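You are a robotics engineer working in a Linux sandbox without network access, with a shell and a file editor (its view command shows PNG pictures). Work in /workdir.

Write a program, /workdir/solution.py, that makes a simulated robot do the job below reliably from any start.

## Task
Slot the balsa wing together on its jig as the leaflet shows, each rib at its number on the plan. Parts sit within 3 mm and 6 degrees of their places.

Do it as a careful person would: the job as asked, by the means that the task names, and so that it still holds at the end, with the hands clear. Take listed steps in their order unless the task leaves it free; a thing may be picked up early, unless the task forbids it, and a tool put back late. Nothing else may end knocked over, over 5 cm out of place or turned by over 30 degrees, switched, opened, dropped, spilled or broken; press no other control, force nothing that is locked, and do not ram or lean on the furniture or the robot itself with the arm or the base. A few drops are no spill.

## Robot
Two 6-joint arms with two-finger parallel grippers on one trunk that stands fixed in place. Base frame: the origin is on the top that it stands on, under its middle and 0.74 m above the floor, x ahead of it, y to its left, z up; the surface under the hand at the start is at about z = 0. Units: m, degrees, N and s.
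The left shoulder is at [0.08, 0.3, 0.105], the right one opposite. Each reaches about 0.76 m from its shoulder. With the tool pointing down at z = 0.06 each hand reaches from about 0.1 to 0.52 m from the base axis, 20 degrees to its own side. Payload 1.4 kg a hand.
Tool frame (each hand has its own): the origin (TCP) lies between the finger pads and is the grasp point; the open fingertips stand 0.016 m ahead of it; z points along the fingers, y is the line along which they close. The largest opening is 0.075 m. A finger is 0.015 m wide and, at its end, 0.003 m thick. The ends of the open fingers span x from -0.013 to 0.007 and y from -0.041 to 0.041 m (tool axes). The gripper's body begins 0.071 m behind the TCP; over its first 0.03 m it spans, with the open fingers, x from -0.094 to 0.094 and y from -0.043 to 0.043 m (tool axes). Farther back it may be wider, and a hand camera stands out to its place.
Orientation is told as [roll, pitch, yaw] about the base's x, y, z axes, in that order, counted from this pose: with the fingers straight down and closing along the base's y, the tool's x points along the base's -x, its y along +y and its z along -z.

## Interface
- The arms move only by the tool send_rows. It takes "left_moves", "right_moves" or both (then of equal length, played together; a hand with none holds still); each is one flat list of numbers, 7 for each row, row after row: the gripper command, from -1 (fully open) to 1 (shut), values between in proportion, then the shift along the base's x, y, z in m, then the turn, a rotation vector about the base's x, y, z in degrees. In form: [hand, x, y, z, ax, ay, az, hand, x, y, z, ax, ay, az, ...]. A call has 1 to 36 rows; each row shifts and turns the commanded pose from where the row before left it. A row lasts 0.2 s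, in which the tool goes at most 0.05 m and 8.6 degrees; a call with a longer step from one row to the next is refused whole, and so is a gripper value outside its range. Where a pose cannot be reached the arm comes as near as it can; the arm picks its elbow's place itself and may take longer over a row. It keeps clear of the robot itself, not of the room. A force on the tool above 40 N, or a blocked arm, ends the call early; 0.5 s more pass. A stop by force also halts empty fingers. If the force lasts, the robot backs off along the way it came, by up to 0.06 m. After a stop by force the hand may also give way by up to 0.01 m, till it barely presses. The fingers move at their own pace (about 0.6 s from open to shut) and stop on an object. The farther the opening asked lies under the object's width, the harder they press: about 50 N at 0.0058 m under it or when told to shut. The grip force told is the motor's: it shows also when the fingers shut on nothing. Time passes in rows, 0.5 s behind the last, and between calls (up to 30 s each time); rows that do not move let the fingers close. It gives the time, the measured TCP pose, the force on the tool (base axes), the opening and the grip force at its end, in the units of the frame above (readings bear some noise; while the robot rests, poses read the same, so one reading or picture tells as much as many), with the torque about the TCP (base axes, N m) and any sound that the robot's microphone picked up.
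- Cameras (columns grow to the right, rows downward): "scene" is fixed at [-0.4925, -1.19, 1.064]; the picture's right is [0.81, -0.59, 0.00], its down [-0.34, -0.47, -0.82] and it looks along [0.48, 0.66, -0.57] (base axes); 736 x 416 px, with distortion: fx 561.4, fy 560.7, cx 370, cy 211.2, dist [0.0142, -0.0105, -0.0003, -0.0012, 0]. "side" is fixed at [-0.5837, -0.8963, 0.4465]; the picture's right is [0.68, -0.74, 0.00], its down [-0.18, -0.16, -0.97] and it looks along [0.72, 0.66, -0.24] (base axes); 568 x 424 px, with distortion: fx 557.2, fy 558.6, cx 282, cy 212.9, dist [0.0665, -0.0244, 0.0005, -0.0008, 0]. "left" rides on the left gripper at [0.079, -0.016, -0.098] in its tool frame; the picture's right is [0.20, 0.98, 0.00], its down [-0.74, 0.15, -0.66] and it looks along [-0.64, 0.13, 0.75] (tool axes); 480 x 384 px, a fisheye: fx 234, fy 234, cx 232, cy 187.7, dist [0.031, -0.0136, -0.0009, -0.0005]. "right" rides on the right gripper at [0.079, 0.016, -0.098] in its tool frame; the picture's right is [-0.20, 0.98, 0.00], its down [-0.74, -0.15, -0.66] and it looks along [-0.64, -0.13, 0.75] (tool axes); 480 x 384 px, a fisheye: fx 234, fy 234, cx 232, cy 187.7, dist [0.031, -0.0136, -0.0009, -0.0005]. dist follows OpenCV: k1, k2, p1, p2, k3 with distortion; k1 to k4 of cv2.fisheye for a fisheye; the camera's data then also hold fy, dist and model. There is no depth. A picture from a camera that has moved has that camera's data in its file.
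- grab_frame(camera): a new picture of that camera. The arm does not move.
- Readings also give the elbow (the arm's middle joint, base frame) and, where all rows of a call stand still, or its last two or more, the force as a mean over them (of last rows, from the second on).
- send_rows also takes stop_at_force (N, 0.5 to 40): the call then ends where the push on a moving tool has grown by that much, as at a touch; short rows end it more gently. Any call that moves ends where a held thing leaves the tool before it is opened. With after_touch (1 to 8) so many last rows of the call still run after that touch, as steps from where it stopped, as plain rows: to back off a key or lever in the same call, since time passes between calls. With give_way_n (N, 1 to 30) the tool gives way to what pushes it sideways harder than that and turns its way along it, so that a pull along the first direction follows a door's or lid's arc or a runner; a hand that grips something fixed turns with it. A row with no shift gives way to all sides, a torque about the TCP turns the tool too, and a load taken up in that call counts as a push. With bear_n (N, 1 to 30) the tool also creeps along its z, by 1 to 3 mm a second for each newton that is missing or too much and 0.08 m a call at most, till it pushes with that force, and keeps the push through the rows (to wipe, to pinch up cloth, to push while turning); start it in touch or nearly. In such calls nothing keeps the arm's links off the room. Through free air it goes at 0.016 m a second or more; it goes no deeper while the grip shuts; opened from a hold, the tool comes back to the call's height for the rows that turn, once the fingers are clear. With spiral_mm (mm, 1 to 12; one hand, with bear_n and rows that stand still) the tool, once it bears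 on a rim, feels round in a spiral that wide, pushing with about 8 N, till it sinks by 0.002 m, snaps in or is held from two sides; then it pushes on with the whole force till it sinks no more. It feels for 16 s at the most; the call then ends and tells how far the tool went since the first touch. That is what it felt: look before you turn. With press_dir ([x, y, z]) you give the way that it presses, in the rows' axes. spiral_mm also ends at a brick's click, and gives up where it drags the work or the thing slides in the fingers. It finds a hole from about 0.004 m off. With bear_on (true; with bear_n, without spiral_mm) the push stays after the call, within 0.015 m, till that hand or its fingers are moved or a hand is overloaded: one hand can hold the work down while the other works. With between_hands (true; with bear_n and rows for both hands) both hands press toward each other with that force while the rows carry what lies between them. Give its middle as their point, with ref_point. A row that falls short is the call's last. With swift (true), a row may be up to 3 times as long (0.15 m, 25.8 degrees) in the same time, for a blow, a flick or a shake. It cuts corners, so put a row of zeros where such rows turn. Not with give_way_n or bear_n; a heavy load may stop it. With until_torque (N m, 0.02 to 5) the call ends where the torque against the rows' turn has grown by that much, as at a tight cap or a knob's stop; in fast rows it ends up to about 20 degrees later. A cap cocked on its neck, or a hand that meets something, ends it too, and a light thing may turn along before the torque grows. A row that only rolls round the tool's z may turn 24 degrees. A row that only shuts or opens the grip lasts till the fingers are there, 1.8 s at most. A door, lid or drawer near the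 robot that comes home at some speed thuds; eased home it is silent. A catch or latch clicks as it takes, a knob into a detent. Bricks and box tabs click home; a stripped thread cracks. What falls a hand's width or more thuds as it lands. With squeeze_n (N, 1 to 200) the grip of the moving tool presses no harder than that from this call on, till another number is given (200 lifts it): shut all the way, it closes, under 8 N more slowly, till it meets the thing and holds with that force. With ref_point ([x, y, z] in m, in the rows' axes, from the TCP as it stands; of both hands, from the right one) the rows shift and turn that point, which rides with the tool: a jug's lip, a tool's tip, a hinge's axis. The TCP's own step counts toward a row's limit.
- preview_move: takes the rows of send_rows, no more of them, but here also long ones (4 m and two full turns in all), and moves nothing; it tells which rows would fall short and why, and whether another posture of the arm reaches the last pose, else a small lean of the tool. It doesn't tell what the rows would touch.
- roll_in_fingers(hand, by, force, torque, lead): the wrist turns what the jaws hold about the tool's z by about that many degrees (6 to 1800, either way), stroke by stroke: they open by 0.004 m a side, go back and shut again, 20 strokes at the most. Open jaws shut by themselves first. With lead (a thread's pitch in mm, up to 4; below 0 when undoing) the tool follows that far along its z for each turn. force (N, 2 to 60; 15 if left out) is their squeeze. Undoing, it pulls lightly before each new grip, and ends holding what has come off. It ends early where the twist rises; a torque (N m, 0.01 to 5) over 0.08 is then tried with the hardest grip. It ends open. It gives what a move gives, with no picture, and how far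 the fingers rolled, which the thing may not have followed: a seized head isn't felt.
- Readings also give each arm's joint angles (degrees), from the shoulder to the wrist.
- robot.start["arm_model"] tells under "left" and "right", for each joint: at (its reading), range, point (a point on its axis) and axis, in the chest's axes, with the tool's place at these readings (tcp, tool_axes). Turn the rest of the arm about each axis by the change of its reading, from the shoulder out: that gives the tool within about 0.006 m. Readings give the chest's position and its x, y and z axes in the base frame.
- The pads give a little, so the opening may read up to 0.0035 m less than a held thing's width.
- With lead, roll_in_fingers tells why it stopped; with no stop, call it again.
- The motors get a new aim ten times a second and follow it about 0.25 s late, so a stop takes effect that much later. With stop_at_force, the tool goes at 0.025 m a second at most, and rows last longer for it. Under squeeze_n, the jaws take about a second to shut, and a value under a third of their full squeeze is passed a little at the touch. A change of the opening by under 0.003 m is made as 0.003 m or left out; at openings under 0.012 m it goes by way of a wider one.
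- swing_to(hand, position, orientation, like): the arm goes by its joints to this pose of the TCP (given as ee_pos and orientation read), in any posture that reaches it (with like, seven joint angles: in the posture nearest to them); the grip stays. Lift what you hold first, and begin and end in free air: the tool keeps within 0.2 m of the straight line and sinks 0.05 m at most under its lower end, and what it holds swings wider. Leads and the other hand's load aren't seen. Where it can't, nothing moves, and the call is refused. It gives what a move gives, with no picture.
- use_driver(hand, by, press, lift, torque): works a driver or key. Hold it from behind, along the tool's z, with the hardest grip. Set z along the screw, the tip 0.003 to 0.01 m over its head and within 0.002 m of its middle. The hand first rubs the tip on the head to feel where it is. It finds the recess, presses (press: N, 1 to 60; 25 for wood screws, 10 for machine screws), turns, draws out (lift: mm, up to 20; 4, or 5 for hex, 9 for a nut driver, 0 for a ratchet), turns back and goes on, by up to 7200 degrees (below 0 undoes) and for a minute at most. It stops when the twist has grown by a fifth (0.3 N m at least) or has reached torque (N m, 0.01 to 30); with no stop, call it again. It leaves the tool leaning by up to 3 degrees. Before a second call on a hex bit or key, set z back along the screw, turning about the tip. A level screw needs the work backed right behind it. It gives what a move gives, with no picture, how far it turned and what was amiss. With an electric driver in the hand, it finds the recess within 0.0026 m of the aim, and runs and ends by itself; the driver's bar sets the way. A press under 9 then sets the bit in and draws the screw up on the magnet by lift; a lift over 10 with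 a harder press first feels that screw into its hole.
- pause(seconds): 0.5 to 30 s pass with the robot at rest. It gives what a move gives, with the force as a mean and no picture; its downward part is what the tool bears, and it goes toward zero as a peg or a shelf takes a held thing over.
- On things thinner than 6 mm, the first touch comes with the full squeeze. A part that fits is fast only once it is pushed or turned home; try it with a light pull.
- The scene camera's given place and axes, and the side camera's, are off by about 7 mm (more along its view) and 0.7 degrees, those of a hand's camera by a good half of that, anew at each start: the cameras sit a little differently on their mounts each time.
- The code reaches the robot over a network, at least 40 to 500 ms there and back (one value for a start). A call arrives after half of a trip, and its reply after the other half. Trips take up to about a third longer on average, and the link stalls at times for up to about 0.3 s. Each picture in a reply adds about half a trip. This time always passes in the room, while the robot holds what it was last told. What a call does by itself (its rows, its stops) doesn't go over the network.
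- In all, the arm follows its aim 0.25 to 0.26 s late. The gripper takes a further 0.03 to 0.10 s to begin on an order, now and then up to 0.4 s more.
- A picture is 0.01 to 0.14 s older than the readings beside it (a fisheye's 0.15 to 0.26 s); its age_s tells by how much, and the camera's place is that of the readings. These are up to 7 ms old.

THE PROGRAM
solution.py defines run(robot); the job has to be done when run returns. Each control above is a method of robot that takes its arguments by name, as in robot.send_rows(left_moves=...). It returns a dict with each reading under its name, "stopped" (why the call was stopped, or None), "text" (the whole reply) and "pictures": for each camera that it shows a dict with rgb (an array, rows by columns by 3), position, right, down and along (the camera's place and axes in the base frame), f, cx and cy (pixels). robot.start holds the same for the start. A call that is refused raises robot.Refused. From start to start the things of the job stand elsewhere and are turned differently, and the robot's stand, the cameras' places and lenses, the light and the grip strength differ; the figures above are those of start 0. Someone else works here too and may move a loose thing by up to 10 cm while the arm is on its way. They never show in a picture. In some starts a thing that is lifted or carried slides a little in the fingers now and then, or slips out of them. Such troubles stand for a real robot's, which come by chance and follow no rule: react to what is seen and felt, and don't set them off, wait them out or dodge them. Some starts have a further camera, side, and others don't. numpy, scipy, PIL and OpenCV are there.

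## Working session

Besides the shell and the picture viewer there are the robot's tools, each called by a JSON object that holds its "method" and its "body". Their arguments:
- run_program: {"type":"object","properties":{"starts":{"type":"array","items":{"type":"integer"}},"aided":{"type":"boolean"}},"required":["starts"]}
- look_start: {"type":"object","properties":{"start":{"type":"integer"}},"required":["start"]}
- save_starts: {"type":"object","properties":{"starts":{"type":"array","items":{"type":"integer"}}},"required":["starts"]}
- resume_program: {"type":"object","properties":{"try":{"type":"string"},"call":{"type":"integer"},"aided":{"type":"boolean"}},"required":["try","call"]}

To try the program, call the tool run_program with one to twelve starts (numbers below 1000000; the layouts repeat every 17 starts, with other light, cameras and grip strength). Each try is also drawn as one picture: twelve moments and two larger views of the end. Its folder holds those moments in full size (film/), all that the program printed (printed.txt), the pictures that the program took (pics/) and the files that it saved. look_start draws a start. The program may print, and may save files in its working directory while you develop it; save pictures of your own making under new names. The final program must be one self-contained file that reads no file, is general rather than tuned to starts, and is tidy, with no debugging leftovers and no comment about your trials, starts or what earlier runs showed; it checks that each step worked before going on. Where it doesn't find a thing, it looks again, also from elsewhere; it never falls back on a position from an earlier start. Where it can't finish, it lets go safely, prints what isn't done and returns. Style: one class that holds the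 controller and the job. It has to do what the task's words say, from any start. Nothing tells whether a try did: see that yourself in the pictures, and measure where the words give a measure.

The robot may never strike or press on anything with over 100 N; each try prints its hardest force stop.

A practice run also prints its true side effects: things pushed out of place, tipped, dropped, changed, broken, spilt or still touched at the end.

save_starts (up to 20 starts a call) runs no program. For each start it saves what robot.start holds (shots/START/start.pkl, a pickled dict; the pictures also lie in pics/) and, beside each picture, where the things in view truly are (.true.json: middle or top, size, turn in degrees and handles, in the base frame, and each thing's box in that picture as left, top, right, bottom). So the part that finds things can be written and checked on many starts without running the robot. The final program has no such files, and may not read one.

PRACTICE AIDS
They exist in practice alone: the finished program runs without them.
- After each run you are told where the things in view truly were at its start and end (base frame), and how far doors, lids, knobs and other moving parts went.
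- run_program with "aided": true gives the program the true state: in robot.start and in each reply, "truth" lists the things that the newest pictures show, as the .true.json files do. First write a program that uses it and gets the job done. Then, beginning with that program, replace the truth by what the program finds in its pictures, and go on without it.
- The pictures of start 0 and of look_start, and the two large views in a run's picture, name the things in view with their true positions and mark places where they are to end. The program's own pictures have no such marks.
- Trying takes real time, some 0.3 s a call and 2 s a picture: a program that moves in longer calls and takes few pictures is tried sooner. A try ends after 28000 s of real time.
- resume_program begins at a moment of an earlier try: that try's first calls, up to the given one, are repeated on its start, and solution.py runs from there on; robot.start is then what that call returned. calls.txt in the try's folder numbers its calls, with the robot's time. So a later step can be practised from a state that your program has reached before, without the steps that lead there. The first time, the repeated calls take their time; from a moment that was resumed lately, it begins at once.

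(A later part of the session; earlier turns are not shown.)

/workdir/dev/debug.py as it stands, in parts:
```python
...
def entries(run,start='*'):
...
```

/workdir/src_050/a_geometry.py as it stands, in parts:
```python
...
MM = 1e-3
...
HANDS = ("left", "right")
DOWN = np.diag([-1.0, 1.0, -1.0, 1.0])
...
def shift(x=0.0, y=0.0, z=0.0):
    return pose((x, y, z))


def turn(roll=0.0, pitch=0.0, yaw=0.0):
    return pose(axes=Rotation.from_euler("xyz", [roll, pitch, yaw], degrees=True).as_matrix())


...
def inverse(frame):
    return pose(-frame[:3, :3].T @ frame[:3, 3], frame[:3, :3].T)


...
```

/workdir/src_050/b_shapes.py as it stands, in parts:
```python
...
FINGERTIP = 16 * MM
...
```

```bash
cd /workdir; cat tools/pt.py; ls runs/050_start700 runs/050_start700/film; head -3 runs/050_start700/calls.txt; grep -n -i "stop" runs/050_start70{0,5}/calls.txt runs/050_start710/calls.txt | cut -c1-200
```

```text
# montage of a self-contained run's pictures by time: run start t0 t1 [step] [scale]
import sys,glob,os,cv2,numpy as np
run,st,t0,t1=sys.argv[1:5]; step=int(sys.argv[5]) if len(sys.argv)>5 else 1; k=float(sys.argv[6]) if len(sys.argv)>6 else 1
d=f'/workdir/runs/{int(run):03d}_start{st}'; G=[l.split() for l in open(d+'/calls.txt') if 'grab' in l]
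F=sorted((f for f in glob.glob(d+'/pics/*.png') if '/000_' not in f),key=lambda f:int(os.path.basename(f).split('_')[0])); print(len(G),len(F))
I=[]
for g,f in [x for x in zip(G,F) if float(t0)<=float(x[0][1])<=float(t1)][::step]:
    im=cv2.resize(np.ascontiguousarray(cv2.imread(f)[:300][::-1,::-1]),None,fx=k,fy=k,interpolation=cv2.INTER_AREA if k<1 else cv2.INTER_CUBIC); cv2.putText(im,f'{g[0]} {g[1]}s {os.path.basename(f)[:-4]}',(3,14),0,.5,(0,255,255),1); I.append(im)
c=int(1940//I[0].shape[1]); print(len(I)); I+=[I[0]*0]*(-len(I)%c); cv2.imwrite('/workdir/v/m.png',np.vstack([np.hstack(I[i:i+c]) for i in range(0,len(I),c)]))
runs/050_start700:
calls.txt
film
film.png
pics
printed.txt
solution.py

runs/050_start700/film:
00_0s.png
01_56s.png
02_105s.png
03_187s.png
04_291s.png
05_400s.png
06_620s.png
07_855s.png
08_1132s.png
09_1424s.png
10_1673s.png
11_2034s.png
1 2.8 s send_rows
2 5.9 s send_rows
3 6.2 s grab_frame
```

View /workdir/runs/050_start710/film.png

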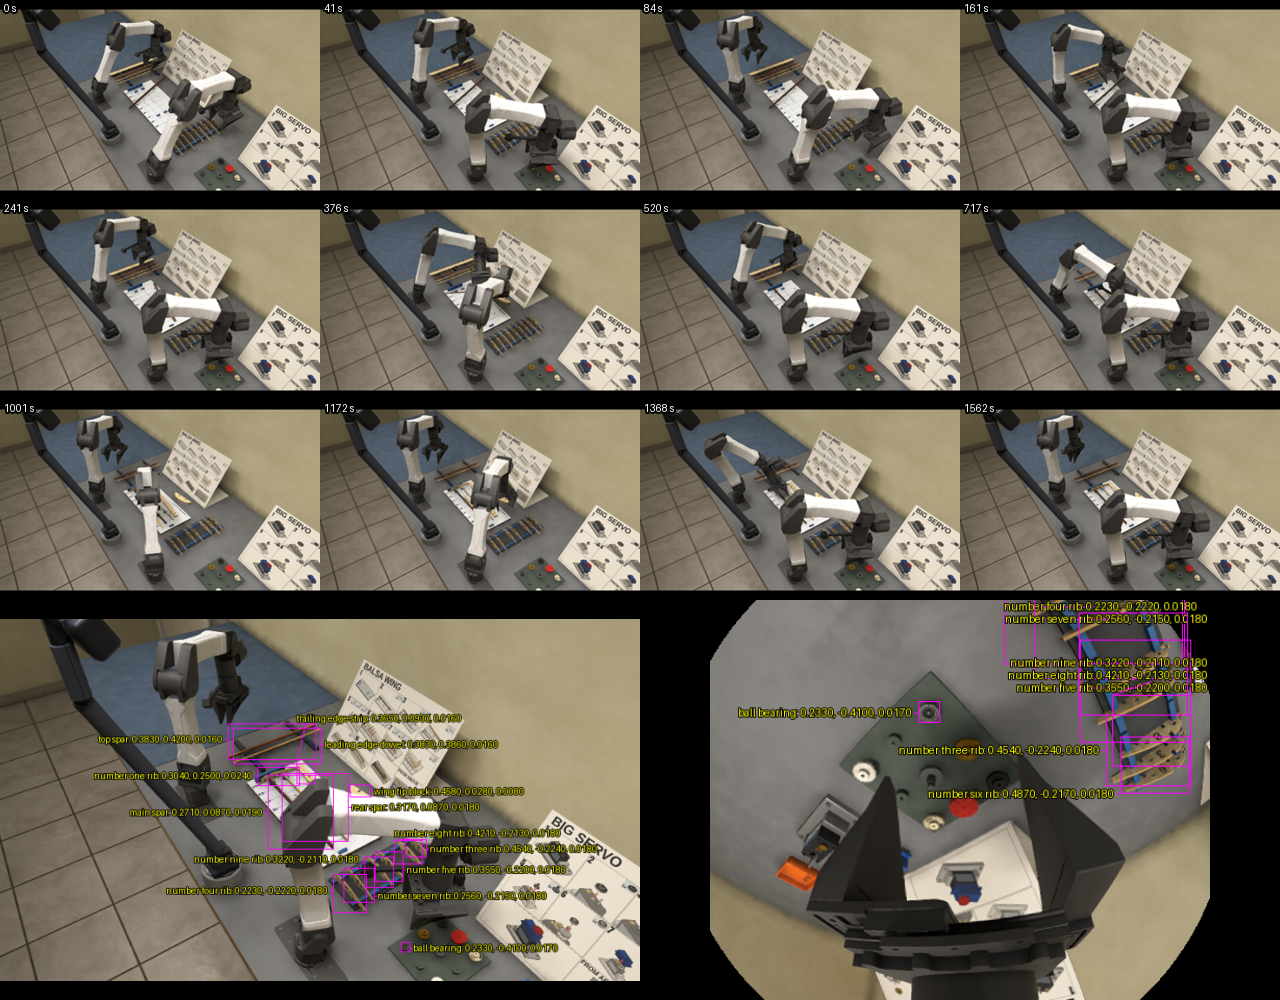

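```bash
cd /workdir && python tools/pt.py 50 710 480 1562 5 0.8 && cp v/m.png v/m710.png && python tools/pt.py 50 700 800 1400 4 0.8 && cp v/m.png v/m700.png
```

```text
141 141
19
196 196
16
```

View /workdir/v/m710.png

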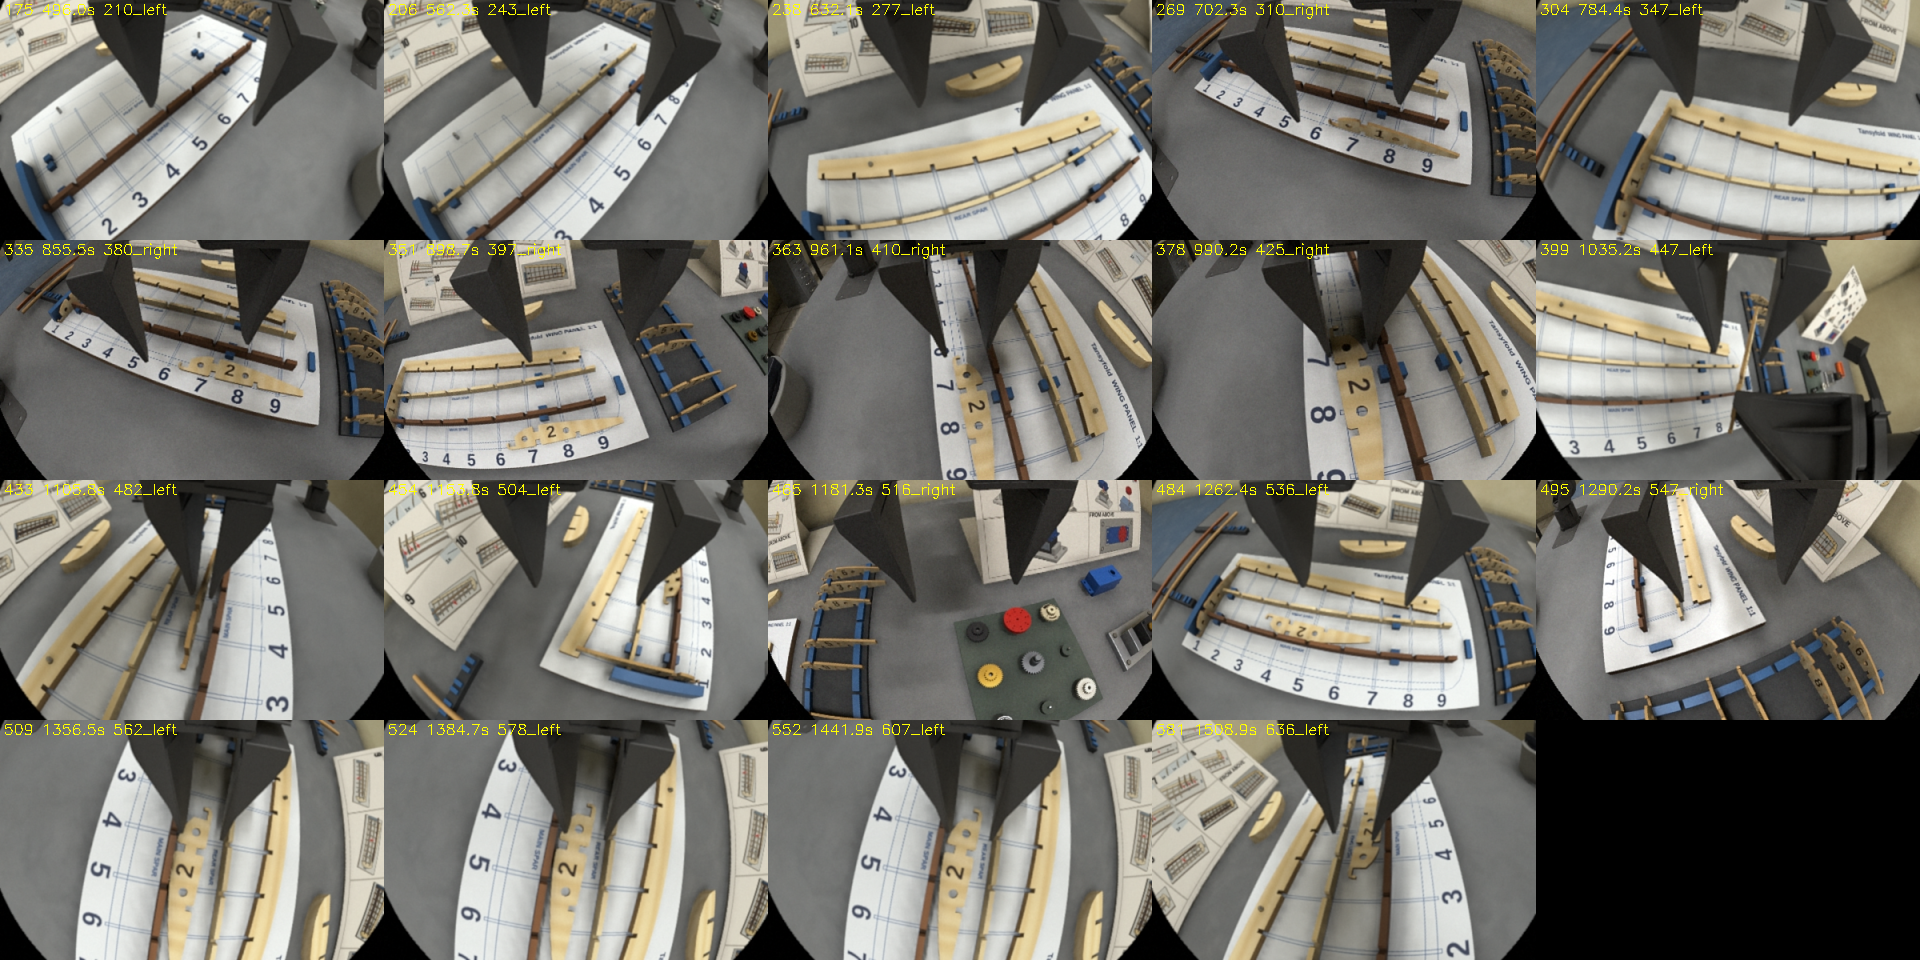

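View /workdir/v/m700.png

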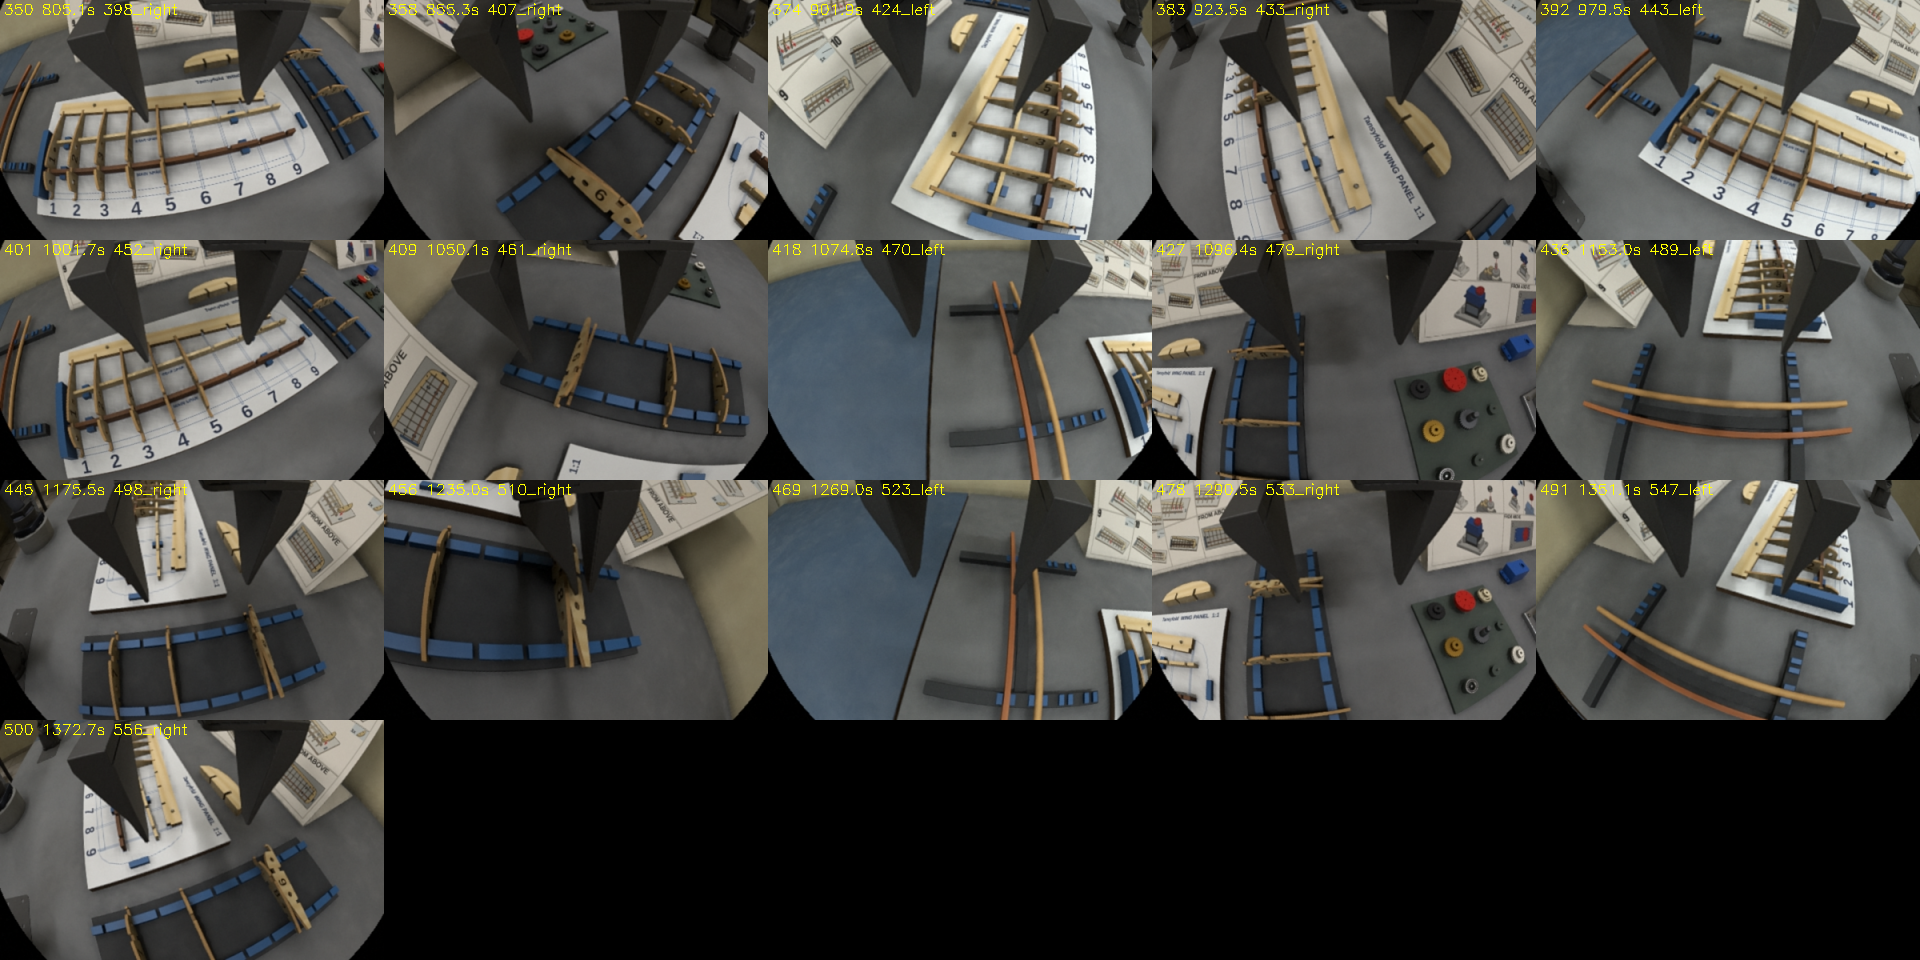

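```bash
cd /workdir && python tools/pt.py 50 710 825 870 1 1 && cp v/m.png v/m1.png && python tools/pt.py 50 710 1030 1140 1 1 && cp v/m.png v/m2.png && python - <<'E'
import cv2,numpy as np
a,b=cv2.imread('/workdir/v/m1.png'),cv2.imread('/workdir/v/m2.png'); cv2.imwrite('/workdir/v/m710.png',np.vstack([a,b]))
E
sed -n '318,337p;400,440p' runs/050_start710/calls.txt | tr '\n' ';'
```

```text
141 141
2
141 141
8
318 821.0 s grab_frame;319 823.4 s send_rows;320 826.8 s send_rows;321 827.2 s grab_frame;322 830.0 s send_rows;323 832.2 s send_rows;324 834.3 s send_rows;325 836.4 s send_rows;326 838.5 s send_rows;327 840.7 s send_rows;328 842.8 s send_rows;329 845.0 s send_rows;330 846.1 s send_rows;331 848.0 s send_rows;332 849.7 s send_rows;333 850.9 s send_rows;334 855.1 s send_rows;335 855.5 s grab_frame;336 861.3 s send_rows;337 862.8 s send_rows;400 1037.0 s send_rows;401 1040.4 s send_rows;402 1040.8 s grab_frame;403 1043.0 s send_rows;404 1046.4 s send_rows;405 1046.8 s grab_frame;406 1050.6 s send_rows;407 1052.5 s send_rows;408 1054.5 s send_rows;409 1058.3 s send_rows;410 1065.3 s send_rows;411 1069.5 s send_rows;412 1071.3 s send_rows;413 1072.4 s send_rows;414 1073.6 s send_rows;415 1074.7 s send_rows;416 1075.9 s send_rows;417 1077.1 s send_rows;418 1078.2 s send_rows;419 1079.4 s send_rows;420 1080.6 s send_rows;421 1081.9 s send_rows;422 1083.8 s send_rows;423 1085.5 s send_rows;424 1086.7 s send_rows;425 1090.0 s send_rows;426 1090.5 s grab_frame;427 1094.7 s send_rows;428 1096.0 s send_rows;429 1099.3 s send_rows;430 1099.7 s grab_frame;431 1102.0 s send_rows;432 1105.4 s send_rows;433 1105.8 s grab_frame;434 1107.9 s send_rows;435 1111.2 s send_rows;436 1111.6 s grab_frame;437 1114.1 s send_rows;438 1115.2 s send_rows;439 1116.9 s send_rows;440 1119.1 s send_rows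;
```

View /workdir/v/m710.png

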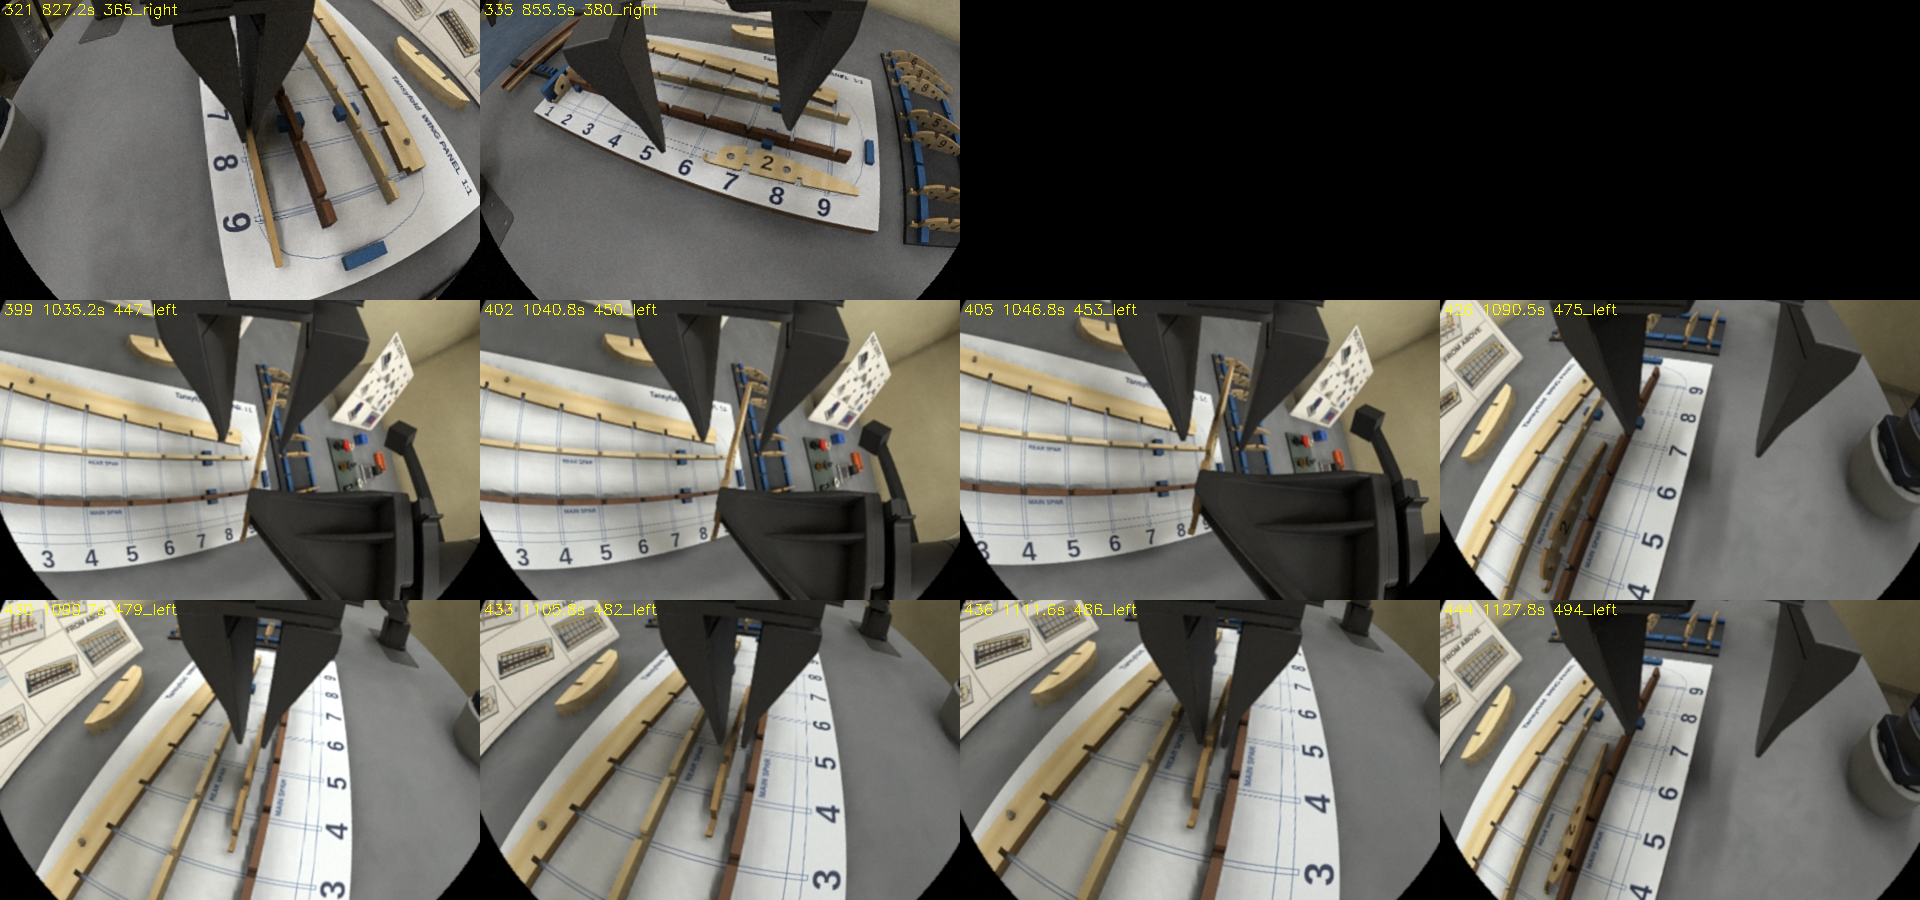

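```bash
cd /workdir && python - <<'E'
import cv2,numpy as np,glob,os
d='/workdir/runs/050_start700'; G=[l.split() for l in open(d+'/calls.txt') if 'grab' in l]
F=sorted((f for f in glob.glob(d+'/pics/*.png') if '/000_' not in f),key=lambda f:int(os.path.basename(f).split('_')[0]))
print([(g[0],g[1],os.path.basename(f)[-9:-4]) for g,f in zip(G,F) if 300<int(g[0])<372])
M={int(g[0]):f for g,f in zip(G,F)}; I=[]
for n in [n for n in M if 352<=n<=368]+[409,456]:
    im=cv2.resize(np.ascontiguousarray(cv2.imread(M[n])[:260,60:420][::-1,::-1]),None,fx=1.75,fy=1.75,interpolation=cv2.INTER_CUBIC); cv2.putText(im,str(n),(3,14),0,.5,(0,255,255),1); I.append(im)
I+=[I[0]*0]*(-len(I)%3); cv2.imwrite('/workdir/v/m.png',np.vstack([np.hstack(I[i:i+3]) for i in range(0,len(I),3)]))
E
for f in runs/0{20,21,22,31,32,42}_start*/dbg.txt; do awk -v f=$(dirname $f | cut -d/ -f2) '/plan rib/{ if(p)print f, p, "OK"; p=""; if($0 !~ /None$/){p=$3" "$4" "$5" "$(NF-3)" "$(NF-2)" "$(NF-1)" "$NF}} /TROUBLE|handover/{if(p)print f,p,"FELL?",$0; p=""}' $f; done | cut -c1-150 | sort -k9 | awk '{print}' > /tmp/rests.txt; grep -c OK /tmp/rests.txt; grep FELL /tmp/rests.txt; grep 042 /tmp/rests.txt | head -20
grep -l "passed its limit" runs/0{2,3,4,5}*/printed.txt | tr '\n' ' '; echo; for r in 023 024 025 026 027 028 029 030 031 032 033 042 050; do grep -H "left the tool" runs/${r}_*/printed.txt | cut -d/ -f2 | uniq -c | tr -s ' ' | tr '\n' ';'; done
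```

```text
[('317', '729.2', 'right'), ('322', '744.4', 'right'), ('325', '750.3', 'right'), ('341', '783.7', '_left'), ('343', '788.9', '_left'), ('345', '792.6', '_left'), ('347', '797.8', '_left'), ('350', '805.1', 'right'), ('352', '810.4', 'right'), ('354', '814.2', 'right'), ('356', '819.3', 'right'), ('358', '855.3', 'right'), ('362', '871.6', 'right'), ('365', '877.4', 'right')]
113
021_start142 rib 2 right -4.84, 12. ]), -90) FELL? [241] TROUBLE the rib 2 isn't where it was
022_start200 rib 3 right -30.17, 12. ]), -90) FELL? [287] TROUBLE the right arm stopped: stopped in row 1 (right hand): the force on the tool passed i
042_start614 rib 2 right 61.03, 0. ]), -92) FELL? [315] TROUBLE the right arm stopped: stopped in row 10 (right hand): the held thing left the tool; t
042_start614 rib 2 right 61.03, 0. ]), -92) FELL? [315] TROUBLE the right arm stopped: stopped in row 10 (right hand): the held thing left the tool; t
042_start608 rib 1 right -22.09, 12. ]), -90) OK
042_start608 rib 2 right -24.34, 12. ]), -90) OK
042_start608 rib 3 right -26.59, 12. ]), -90) OK
042_start611 rib 1 right 9.76, 0. ]), -85) OK
042_start611 rib 2 right 7.52, 0. ]), -85) OK
042_start611 rib 3 right 50.08, 12. ]), -85) OK
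042_start611 rib 6 right 43.35, 12. ]), -85) OK
042_start614 rib 1 right 63.28, 0. ]), -92) OK
042_start614 rib 3 right 97.04, 12. ]), -92) OK
042_start614 rib 6 right 52.04, 0. ]), -92) OK
042_start616 rib 1 right 57.71, 0. ]), -86) OK
042_start616 rib 2 right 55.46, 0. ]), -86) OK
042_start618 rib 1 right , 12. ]), -91) OK
042_start618 rib 2 right -4.05, 12. ]), -91) OK
042_start618 rib 3 right , 12. ]), -91) OK
042_start622 rib 3 right 8.62, 12. ]), -89) OK
042_start622 rib 6 right , 0. ]), -89) OK
042_start628 rib 1 right 10.21, 0. ]), -85) OK
042_start628 rib 2 right 7.97, 0. ]), -85) OK
runs/022_start200/printed.txt runs/022_start207/printed.txt runs/032_start101/printed.txt runs/032_start361/printed.txt runs/033_start604/printed.txt runs/050_start705/printed.txt runs/050_start710/printed.txt 
 1 023_start222; 1 031_start336; 1 032_start501; 1 033_start601; 1 033_start611; 1 042_start612; 1 042_start613; 1 042_start614; 1 050_start700; 1 050_start710;grep: runs/024_*/printed.txt: No such file or directory
grep: runs/025_*/printed.txt: No such file or directory
grep: runs/026_*/printed.txt: No such file or directory
grep: runs/027_*/printed.txt: No such file or directory
grep: runs/028_*/printed.txt: No such file or directory
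grep: runs/029_*/printed.txt: No such file or directory
grep: runs/030_*/printed.txt: No such file or directory
```

View /workdir/v/m.png

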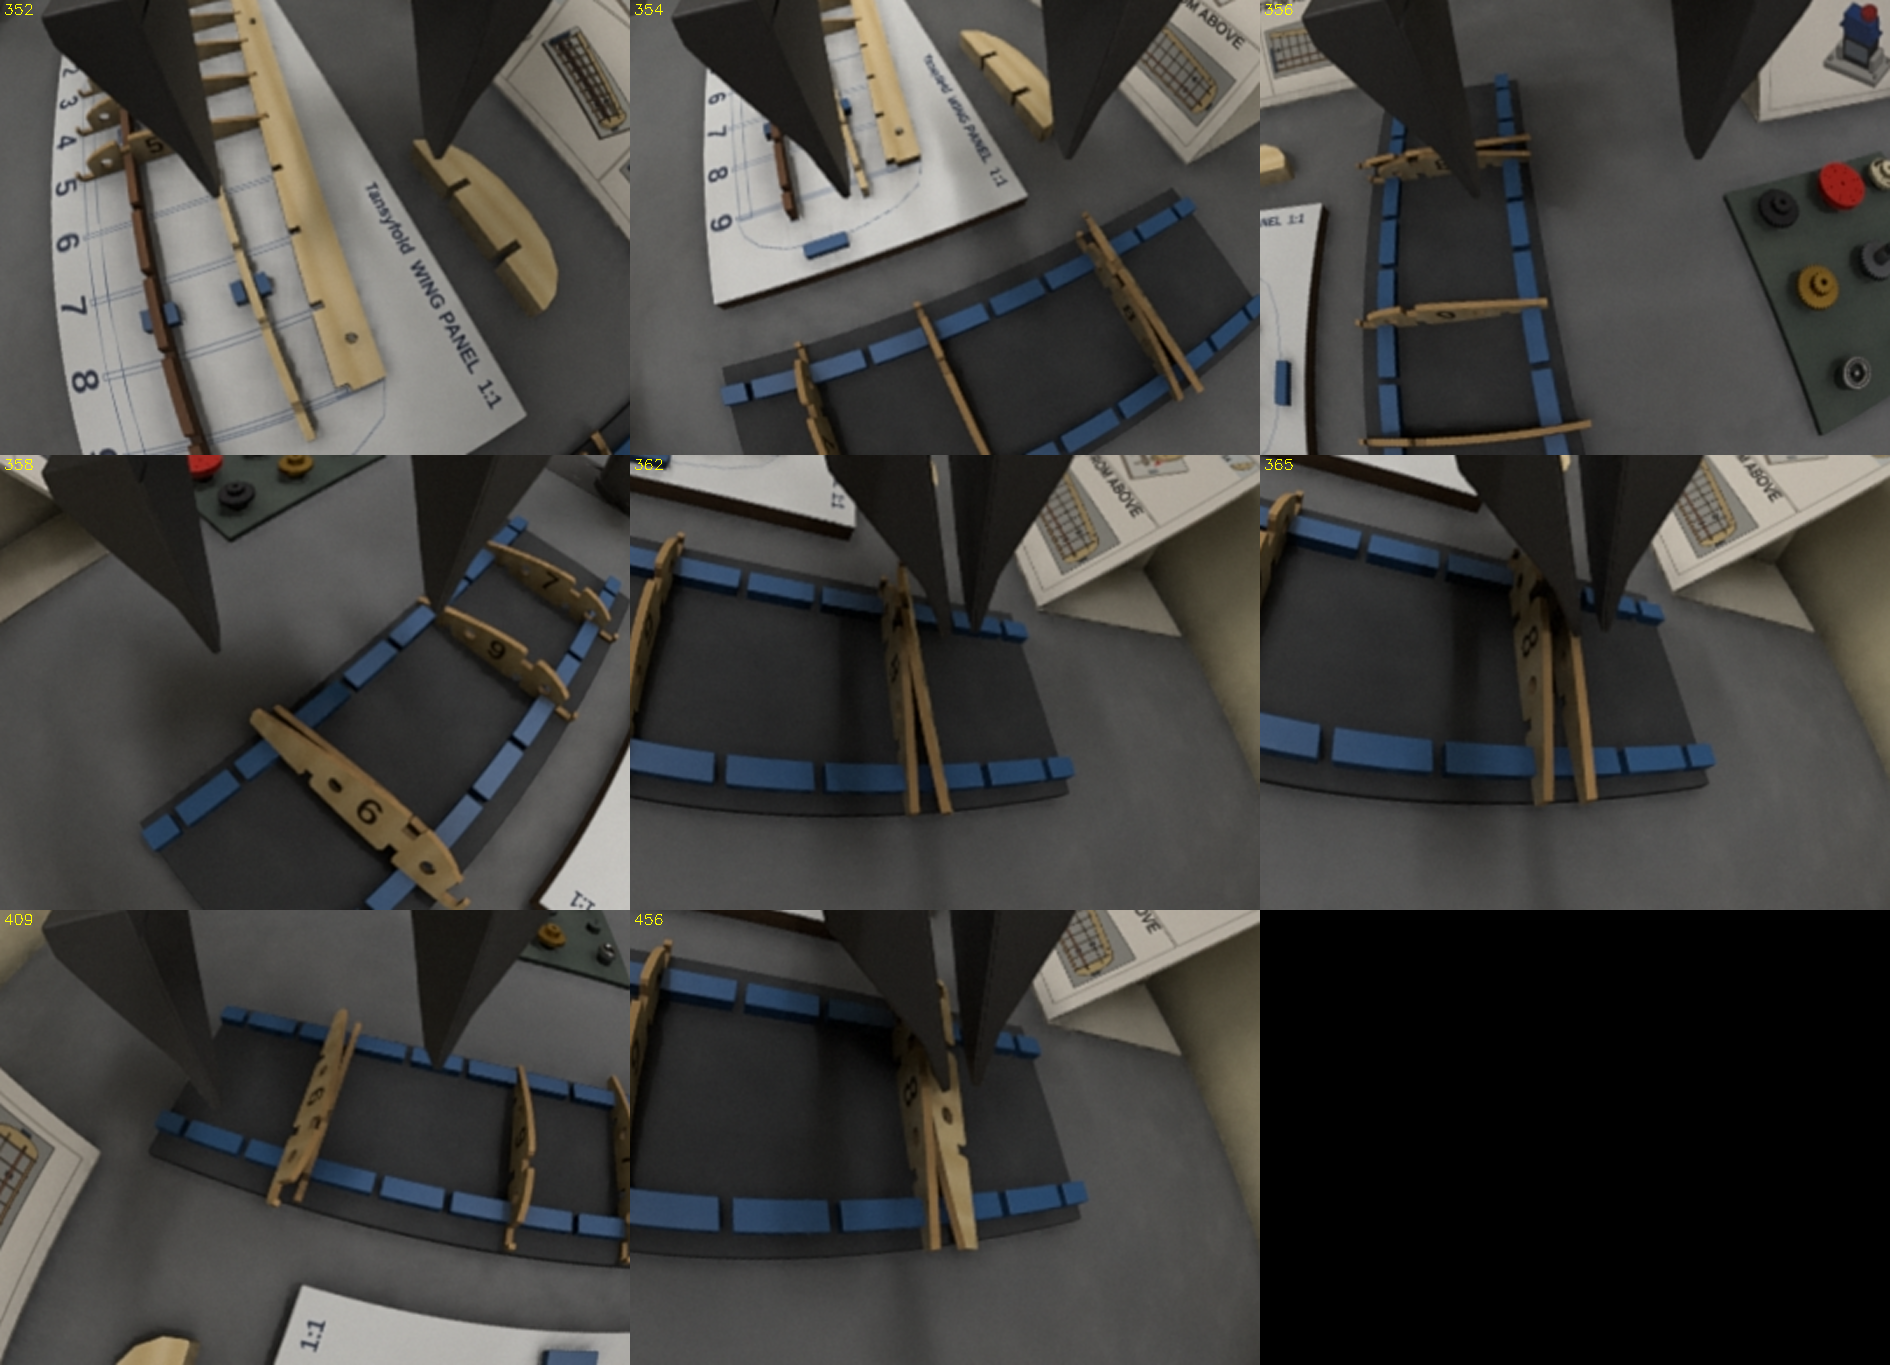

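```bash
cd /workdir && ls dev tools | tr '\n' ' '; cat tools/pr.py; cat > /tmp/fs.py <<'E'
import sys; sys.path[:0]=['/workdir/dev','/workdir/tools']
from debug import *
for run,st in ((22,200),(22,207),(32,101),(32,361)):
    E=[e for e in entries(run,st) if e['kind']=='send_rows']
    for i,e in enumerate(E):
        if 'limit' in (e['r']['stopped'] or ''):
            print(run,st,e['r']['stopped'][:200])
            for e in E[i-2:i+3]:
                h=[h for h in HANDS if h+'_moves' in e['args']][0]; r=e['r']; rows=np.array(e['args'][h+'_moves']).reshape(-1,7)
                print('  ',e['n'],h,len(rows),round(rows[0,0],2),e['args'].get('squeeze_n'),(rows.sum(0)[1:4]*1e3).round(),r['time_s'],r[h+'_ee_pos'],r[h+'_orientation'],r[h+'_contact_force'],r[h+'_finger_gap'],r[h+'_finger_force'])
E
python /tmp/fs.py; cat runs/033_start604/printed.txt
```

```text
dev: __pycache__ base.py cam.py debug.py ex.py exp1.py kin.py model.py plan0.py s611.pkl side.py stub.py stub_r9.py stub_tip.py vis.py wing.py  tools: ba.py cases.sh dl.sh dn.py ed.py ev.py fitfinger.py fitjig.py fitrib.py fitstick.py lg.py mo.sh mont.py ov.py pm.py pn.py pr.py prep.py pt.py rect.py rw.py show.py sw.py t1.py t10.py t11.py t12.py t13.py t14.py t15.py t16.py t17.py t18.py t19.py t2.py t20.py t21.py t22.py t23.py t24.py t25.py t26.py t27.py t28.py t29.py t3.py t30.py t31.py t32.py t33.py t34.py t35.py t36.py t37.py t38.py t39.py t4.py t40.py t41.py t42.py t43.py t44.py t5.py t6.py t7.py t8.py t9.py tb.py # picture-only replay of a self-contained run, with robot.start taken from a logged run or from shots/
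import sys,re,json,io; sys.path[:0]=['/workdir/dev','/workdir/tools']
from debug import *
class Pics:
    Refused=ValueError; truth={}
    def __init__(s,run,st):
        f=glob.glob(f'/workdir/runs/*_start{st}/log.pkl')
        s.start=pickle.load(open(f[0],'rb'))['r'] if f else pickle.load(open(f'/workdir/shots/{st}/start.pkl','rb'))
        s.files=sorted((f for f in glob.glob(f'/workdir/runs/{run:03d}_start{st}/pics/*.png') if '/000_' not in f),key=lambda f:int(os.path.basename(f).split('_')[0])); s.n=0
    def dump(s,e): pass
def builder(run,st):
    R=Pics(run,st); b=Dbg(R); b.send=lambda *a,**k:None; b.reading=dict(b.reading)
    def snap(hand=None):
        f=next(f for f in R.files if int(os.path.basename(f).split('_')[0])>R.n); n,h=os.path.basename(f)[:-4].split('_'); R.n=int(n)
        p=json.load(open(f[:-3]+'json')); p['rgb']=R.rgb=cv2.imread(f)[...,::-1].copy()
        T=camera_pose(p)@inverse(b.arms[h].mount); b.reading[h+'_ee_pos']=T[:3,3]; b.reading[h+'_orientation']=Rotation.from_matrix((T@DOWN)[:3,:3]).as_euler('xyz',degrees=True)
        b.note_joints(h); b.note_joints(h)
        v=make_view(p,b.arms[h].lens); v.hand,v.gap,v.camera,v.fits=h,b.arms[hand or h].gap,b.where(h+' camera'),{}
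        return v
    b.snap=snap
    return b,R
22 200 stopped in row 1 (right hand): the force on the tool passed its limit at 40 N (the readings are from after the stop); the commanded pose is now the measured one
   284 right 12 0.55 None [-0.  0. -0.] 546.6 [0.4581, -0.2151, 0.0318] [-0.8, 0.8, 93.8] [-0.1, -0.6, 0.3] 0.017 0.1
   286 right 4 0.88 20 [0. 0. 0.] 549.0 [0.4579, -0.2152, 0.0317] [-0.7, 0.8, 93.8] [1.6, 0.5, 1.3] 0.006 0.0
   287 right 4 1.0 20 [0. 0. 0.] 549.9 [0.4571, -0.2155, 0.0329] [-0.7, 0.8, 93.8] [-1.4, 1.1, -0.2] 0.0034 0.1
   288 right 3 0.54 None [0. 0. 0.] 551.3 [0.4571, -0.2155, 0.033] [-0.7, 0.8, 93.8] [0.5, -0.3, 0.4] 0.0174 0.0
   289 right 6 0.54 None [ 0. -0. 37.] 553.1 [0.4587, -0.2161, 0.0677] [-0.8, 0.8, 93.7] [-0.5, 0.4, -2.7] 0.0174 0.0
22 207 stopped in row 1 (right hand): the force on the tool passed its limit at 40 N (the readings are from after the stop); the commanded pose is now the measured one
   383 right 12 0.55 None [-0.  0. -0.] 819.9 [0.4869, -0.311, 0.031] [-1.1, -0.1, -89.1] [0.8, -0.4, -0.8] 0.0171 0.0
   385 right 4 0.88 20 [0. 0. 0.] 822.5 [0.487, -0.3111, 0.031] [-1.1, -0.1, -89.1] [-1.4, 0.0, -1.2] 0.0061 0.1
   386 right 4 1.0 20 [0. 0. 0.] 823.5 [0.4872, -0.3108, 0.0325] [-0.9, 0.0, -89.1] [-1.8, -0.1, -0.4] 0.003 0.7
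   387 right 3 0.55 None [0. 0. 0.] 825.0 [0.4867, -0.3109, 0.0323] [-1.0, 0.1, -89.1] [2.5, 0.4, 1.0] 0.0175 0.1
   388 right 6 0.55 None [-0. -0. 37.] 827.0 [0.4872, -0.31, 0.0668] [-1.1, 0.1, -89.0] [-1.0, 0.2, -2.4] 0.0175 0.0
32 101 stopped in row 2 (left hand): the force on the tool passed its limit at 40 N (the readings are from after the stop); the commanded pose is now the measured one
   313 left 12 0.55 None [-0. -0. -0.] 797.7 [0.2425, 0.0343, 0.041] [1.3, 2.8, -85.1] [-2.2, 2.6, -1.0] 0.0171 0.1
   315 left 4 0.88 20 [0. 0. 0.] 801.0 [0.2424, 0.0339, 0.0411] [1.4, 2.7, -85.2] [0.5, -0.4, -0.1] 0.0061 0.1
   316 left 4 1.0 20 [0. 0. 0.] 802.1 [0.2441, 0.034, 0.0426] [1.8, 2.6, -85.2] [0.4, -0.4, 1.7] 0.0026 21.4
   317 left 3 0.56 None [0. 0. 0.] 803.9 [0.2441, 0.0342, 0.0424] [1.8, 2.6, -85.2] [0.9, -0.9, 1.4] 0.0165 0.1
   318 left 5 0.56 None [ 0.  0. 31.] 805.9 [0.2444, 0.0339, 0.071] [1.8, 2.6, -85.2] [0.3, -1.5, -0.3] 0.0165 0.0
32 361 stopped in row 1 (right hand): the force on the tool passed its limit at 40 N (the readings are from after the stop); the commanded pose is now the measured one
   482 right 12 0.55 None [-0.  0. -0.] 1054.0 [0.4229, -0.2132, 0.0346] [2.5, 2.2, -92.8] [-0.5, 0.2, -0.6] 0.0167 0.1
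   484 right 4 0.88 20 [0. 0. 0.] 1056.7 [0.4229, -0.2133, 0.0348] [2.5, 2.2, -92.8] [1.9, 0.0, 0.9] 0.0057 0.1
   485 right 4 1.0 20 [0. 0. 0.] 1057.6 [0.4233, -0.2129, 0.0377] [2.5, 2.4, -92.6] [0.9, 0.3, 2.2] 0.003 1.1
   486 right 3 0.55 None [0. 0. 0.] 1059.1 [0.4232, -0.2129, 0.0376] [2.4, 2.4, -92.6] [-0.1, 0.0, 0.7] 0.0171 0.0
   487 right 6 0.55 None [ 0. -0. 36.] 1061.0 [0.4237, -0.2133, 0.0699] [2.4, 2.4, -92.7] [0.2, -0.3, -1.9] 0.0171 0.1
the right arm stopped: stopped in row 1 (right hand): the force on the tool passed its limit at 40 N (the readings are from after the stop); the commanded pose is now the measured one
The wing is slotted together.
```

```bash
cd /workdir && cat > /tmp/rs.py <<'E'
import sys,re; sys.path[:0]=['/workdir/dev','/workdir/tools']
from debug import *
rows=[]
for f in sorted(glob.glob('/workdir/runs/0[234][012]_start*/dbg.txt')):
    run,st=map(int,re.findall(r'(\d+)_start(\d+)',f)[0])
    L=[l for l in open(f) if 'plan rib' in l and not l.strip().endswith('None')]
    if not L or run==40 or run==41 or run==30: continue
    E=[e for e in entries(run,st) if e['kind']=='send_rows']
    for l in L:
        n=int(l[1:l.index(']')]); h=l.split()[4]; S=[e for e in E if e['n']>n and h+'_moves' in e['args']]
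        g=[e['args'][h+'_moves'][0] for e in S]
        i=next(i for i in range(1,len(g)) if g[i-1]==1 and g[i]<1)
        def tip(e): r=e['r']; return shift(*r[h+'_ee_pos'])@turn(*r[h+'_orientation'])@DOWN@shift(z=FINGERTIP)
        T=[inverse(tip(S[i-1]))@tip(S[j]) for j in (i,i+1)]
        rows.append((abs(T[1][1,3])/MM,run,st,l.split()[3],h,round(T[0][1,3]/MM,1),round(T[1][1,3]/MM,1),round(T[1][2,3]/MM,1),S[i]['r'][h+'_finger_gap'],S[i-1]['r'][h+'_contact_force']))
rows.sort(reverse=True)
for r in rows[:10]+[r for r in rows if r[2]==142]: print(*r[1:])
print(len(rows),np.percentile([r[0] for r in rows],[50,75,90]))
E
python /tmp/rs.py; python tools/pt.py 50 703 420 640 2 0.66
```

```text
21 146 6 right -0.1 -3.5 -18.9 0.0107 [-0.3, -2.6, 1.6]
22 206 6 right -0.1 -3.5 -17.8 0.0107 [-1.1, -1.9, -0.7]
42 622 6 right -0.0 -3.4 -18.3 0.0108 [2.2, 0.7, -0.2]
32 503 3 right 0.2 -3.2 -18.3 0.0106 [2.9, 2.3, 0.2]
32 503 6 right 0.0 -2.9 -18.7 0.0108 [0.4, -1.2, 0.5]
42 614 3 right -0.3 -2.8 -17.4 0.0108 [-1.7, -3.3, -0.5]
21 138 3 right 0.1 -2.6 -18.4 0.0108 [-0.5, -0.6, -0.9]
32 121 6 right 0.1 -2.2 -18.7 0.0108 [-0.6, -1.1, -0.4]
21 146 3 right 0.1 -2.2 -18.9 0.0107 [0.4, 0.5, 1.2]
42 608 3 right -0.3 -2.1 -16.1 0.0105 [-2.2, -3.4, 0.6]
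21 142 1 right -0.0 -0.9 -17.0 0.0105 [0.0, 1.8, 2.6]
21 142 2 right -0.0 -0.8 -17.3 0.0105 [-1.4, -1.0, 0.7]
116 [0.68 1.28 1.99]
174 174
11
```

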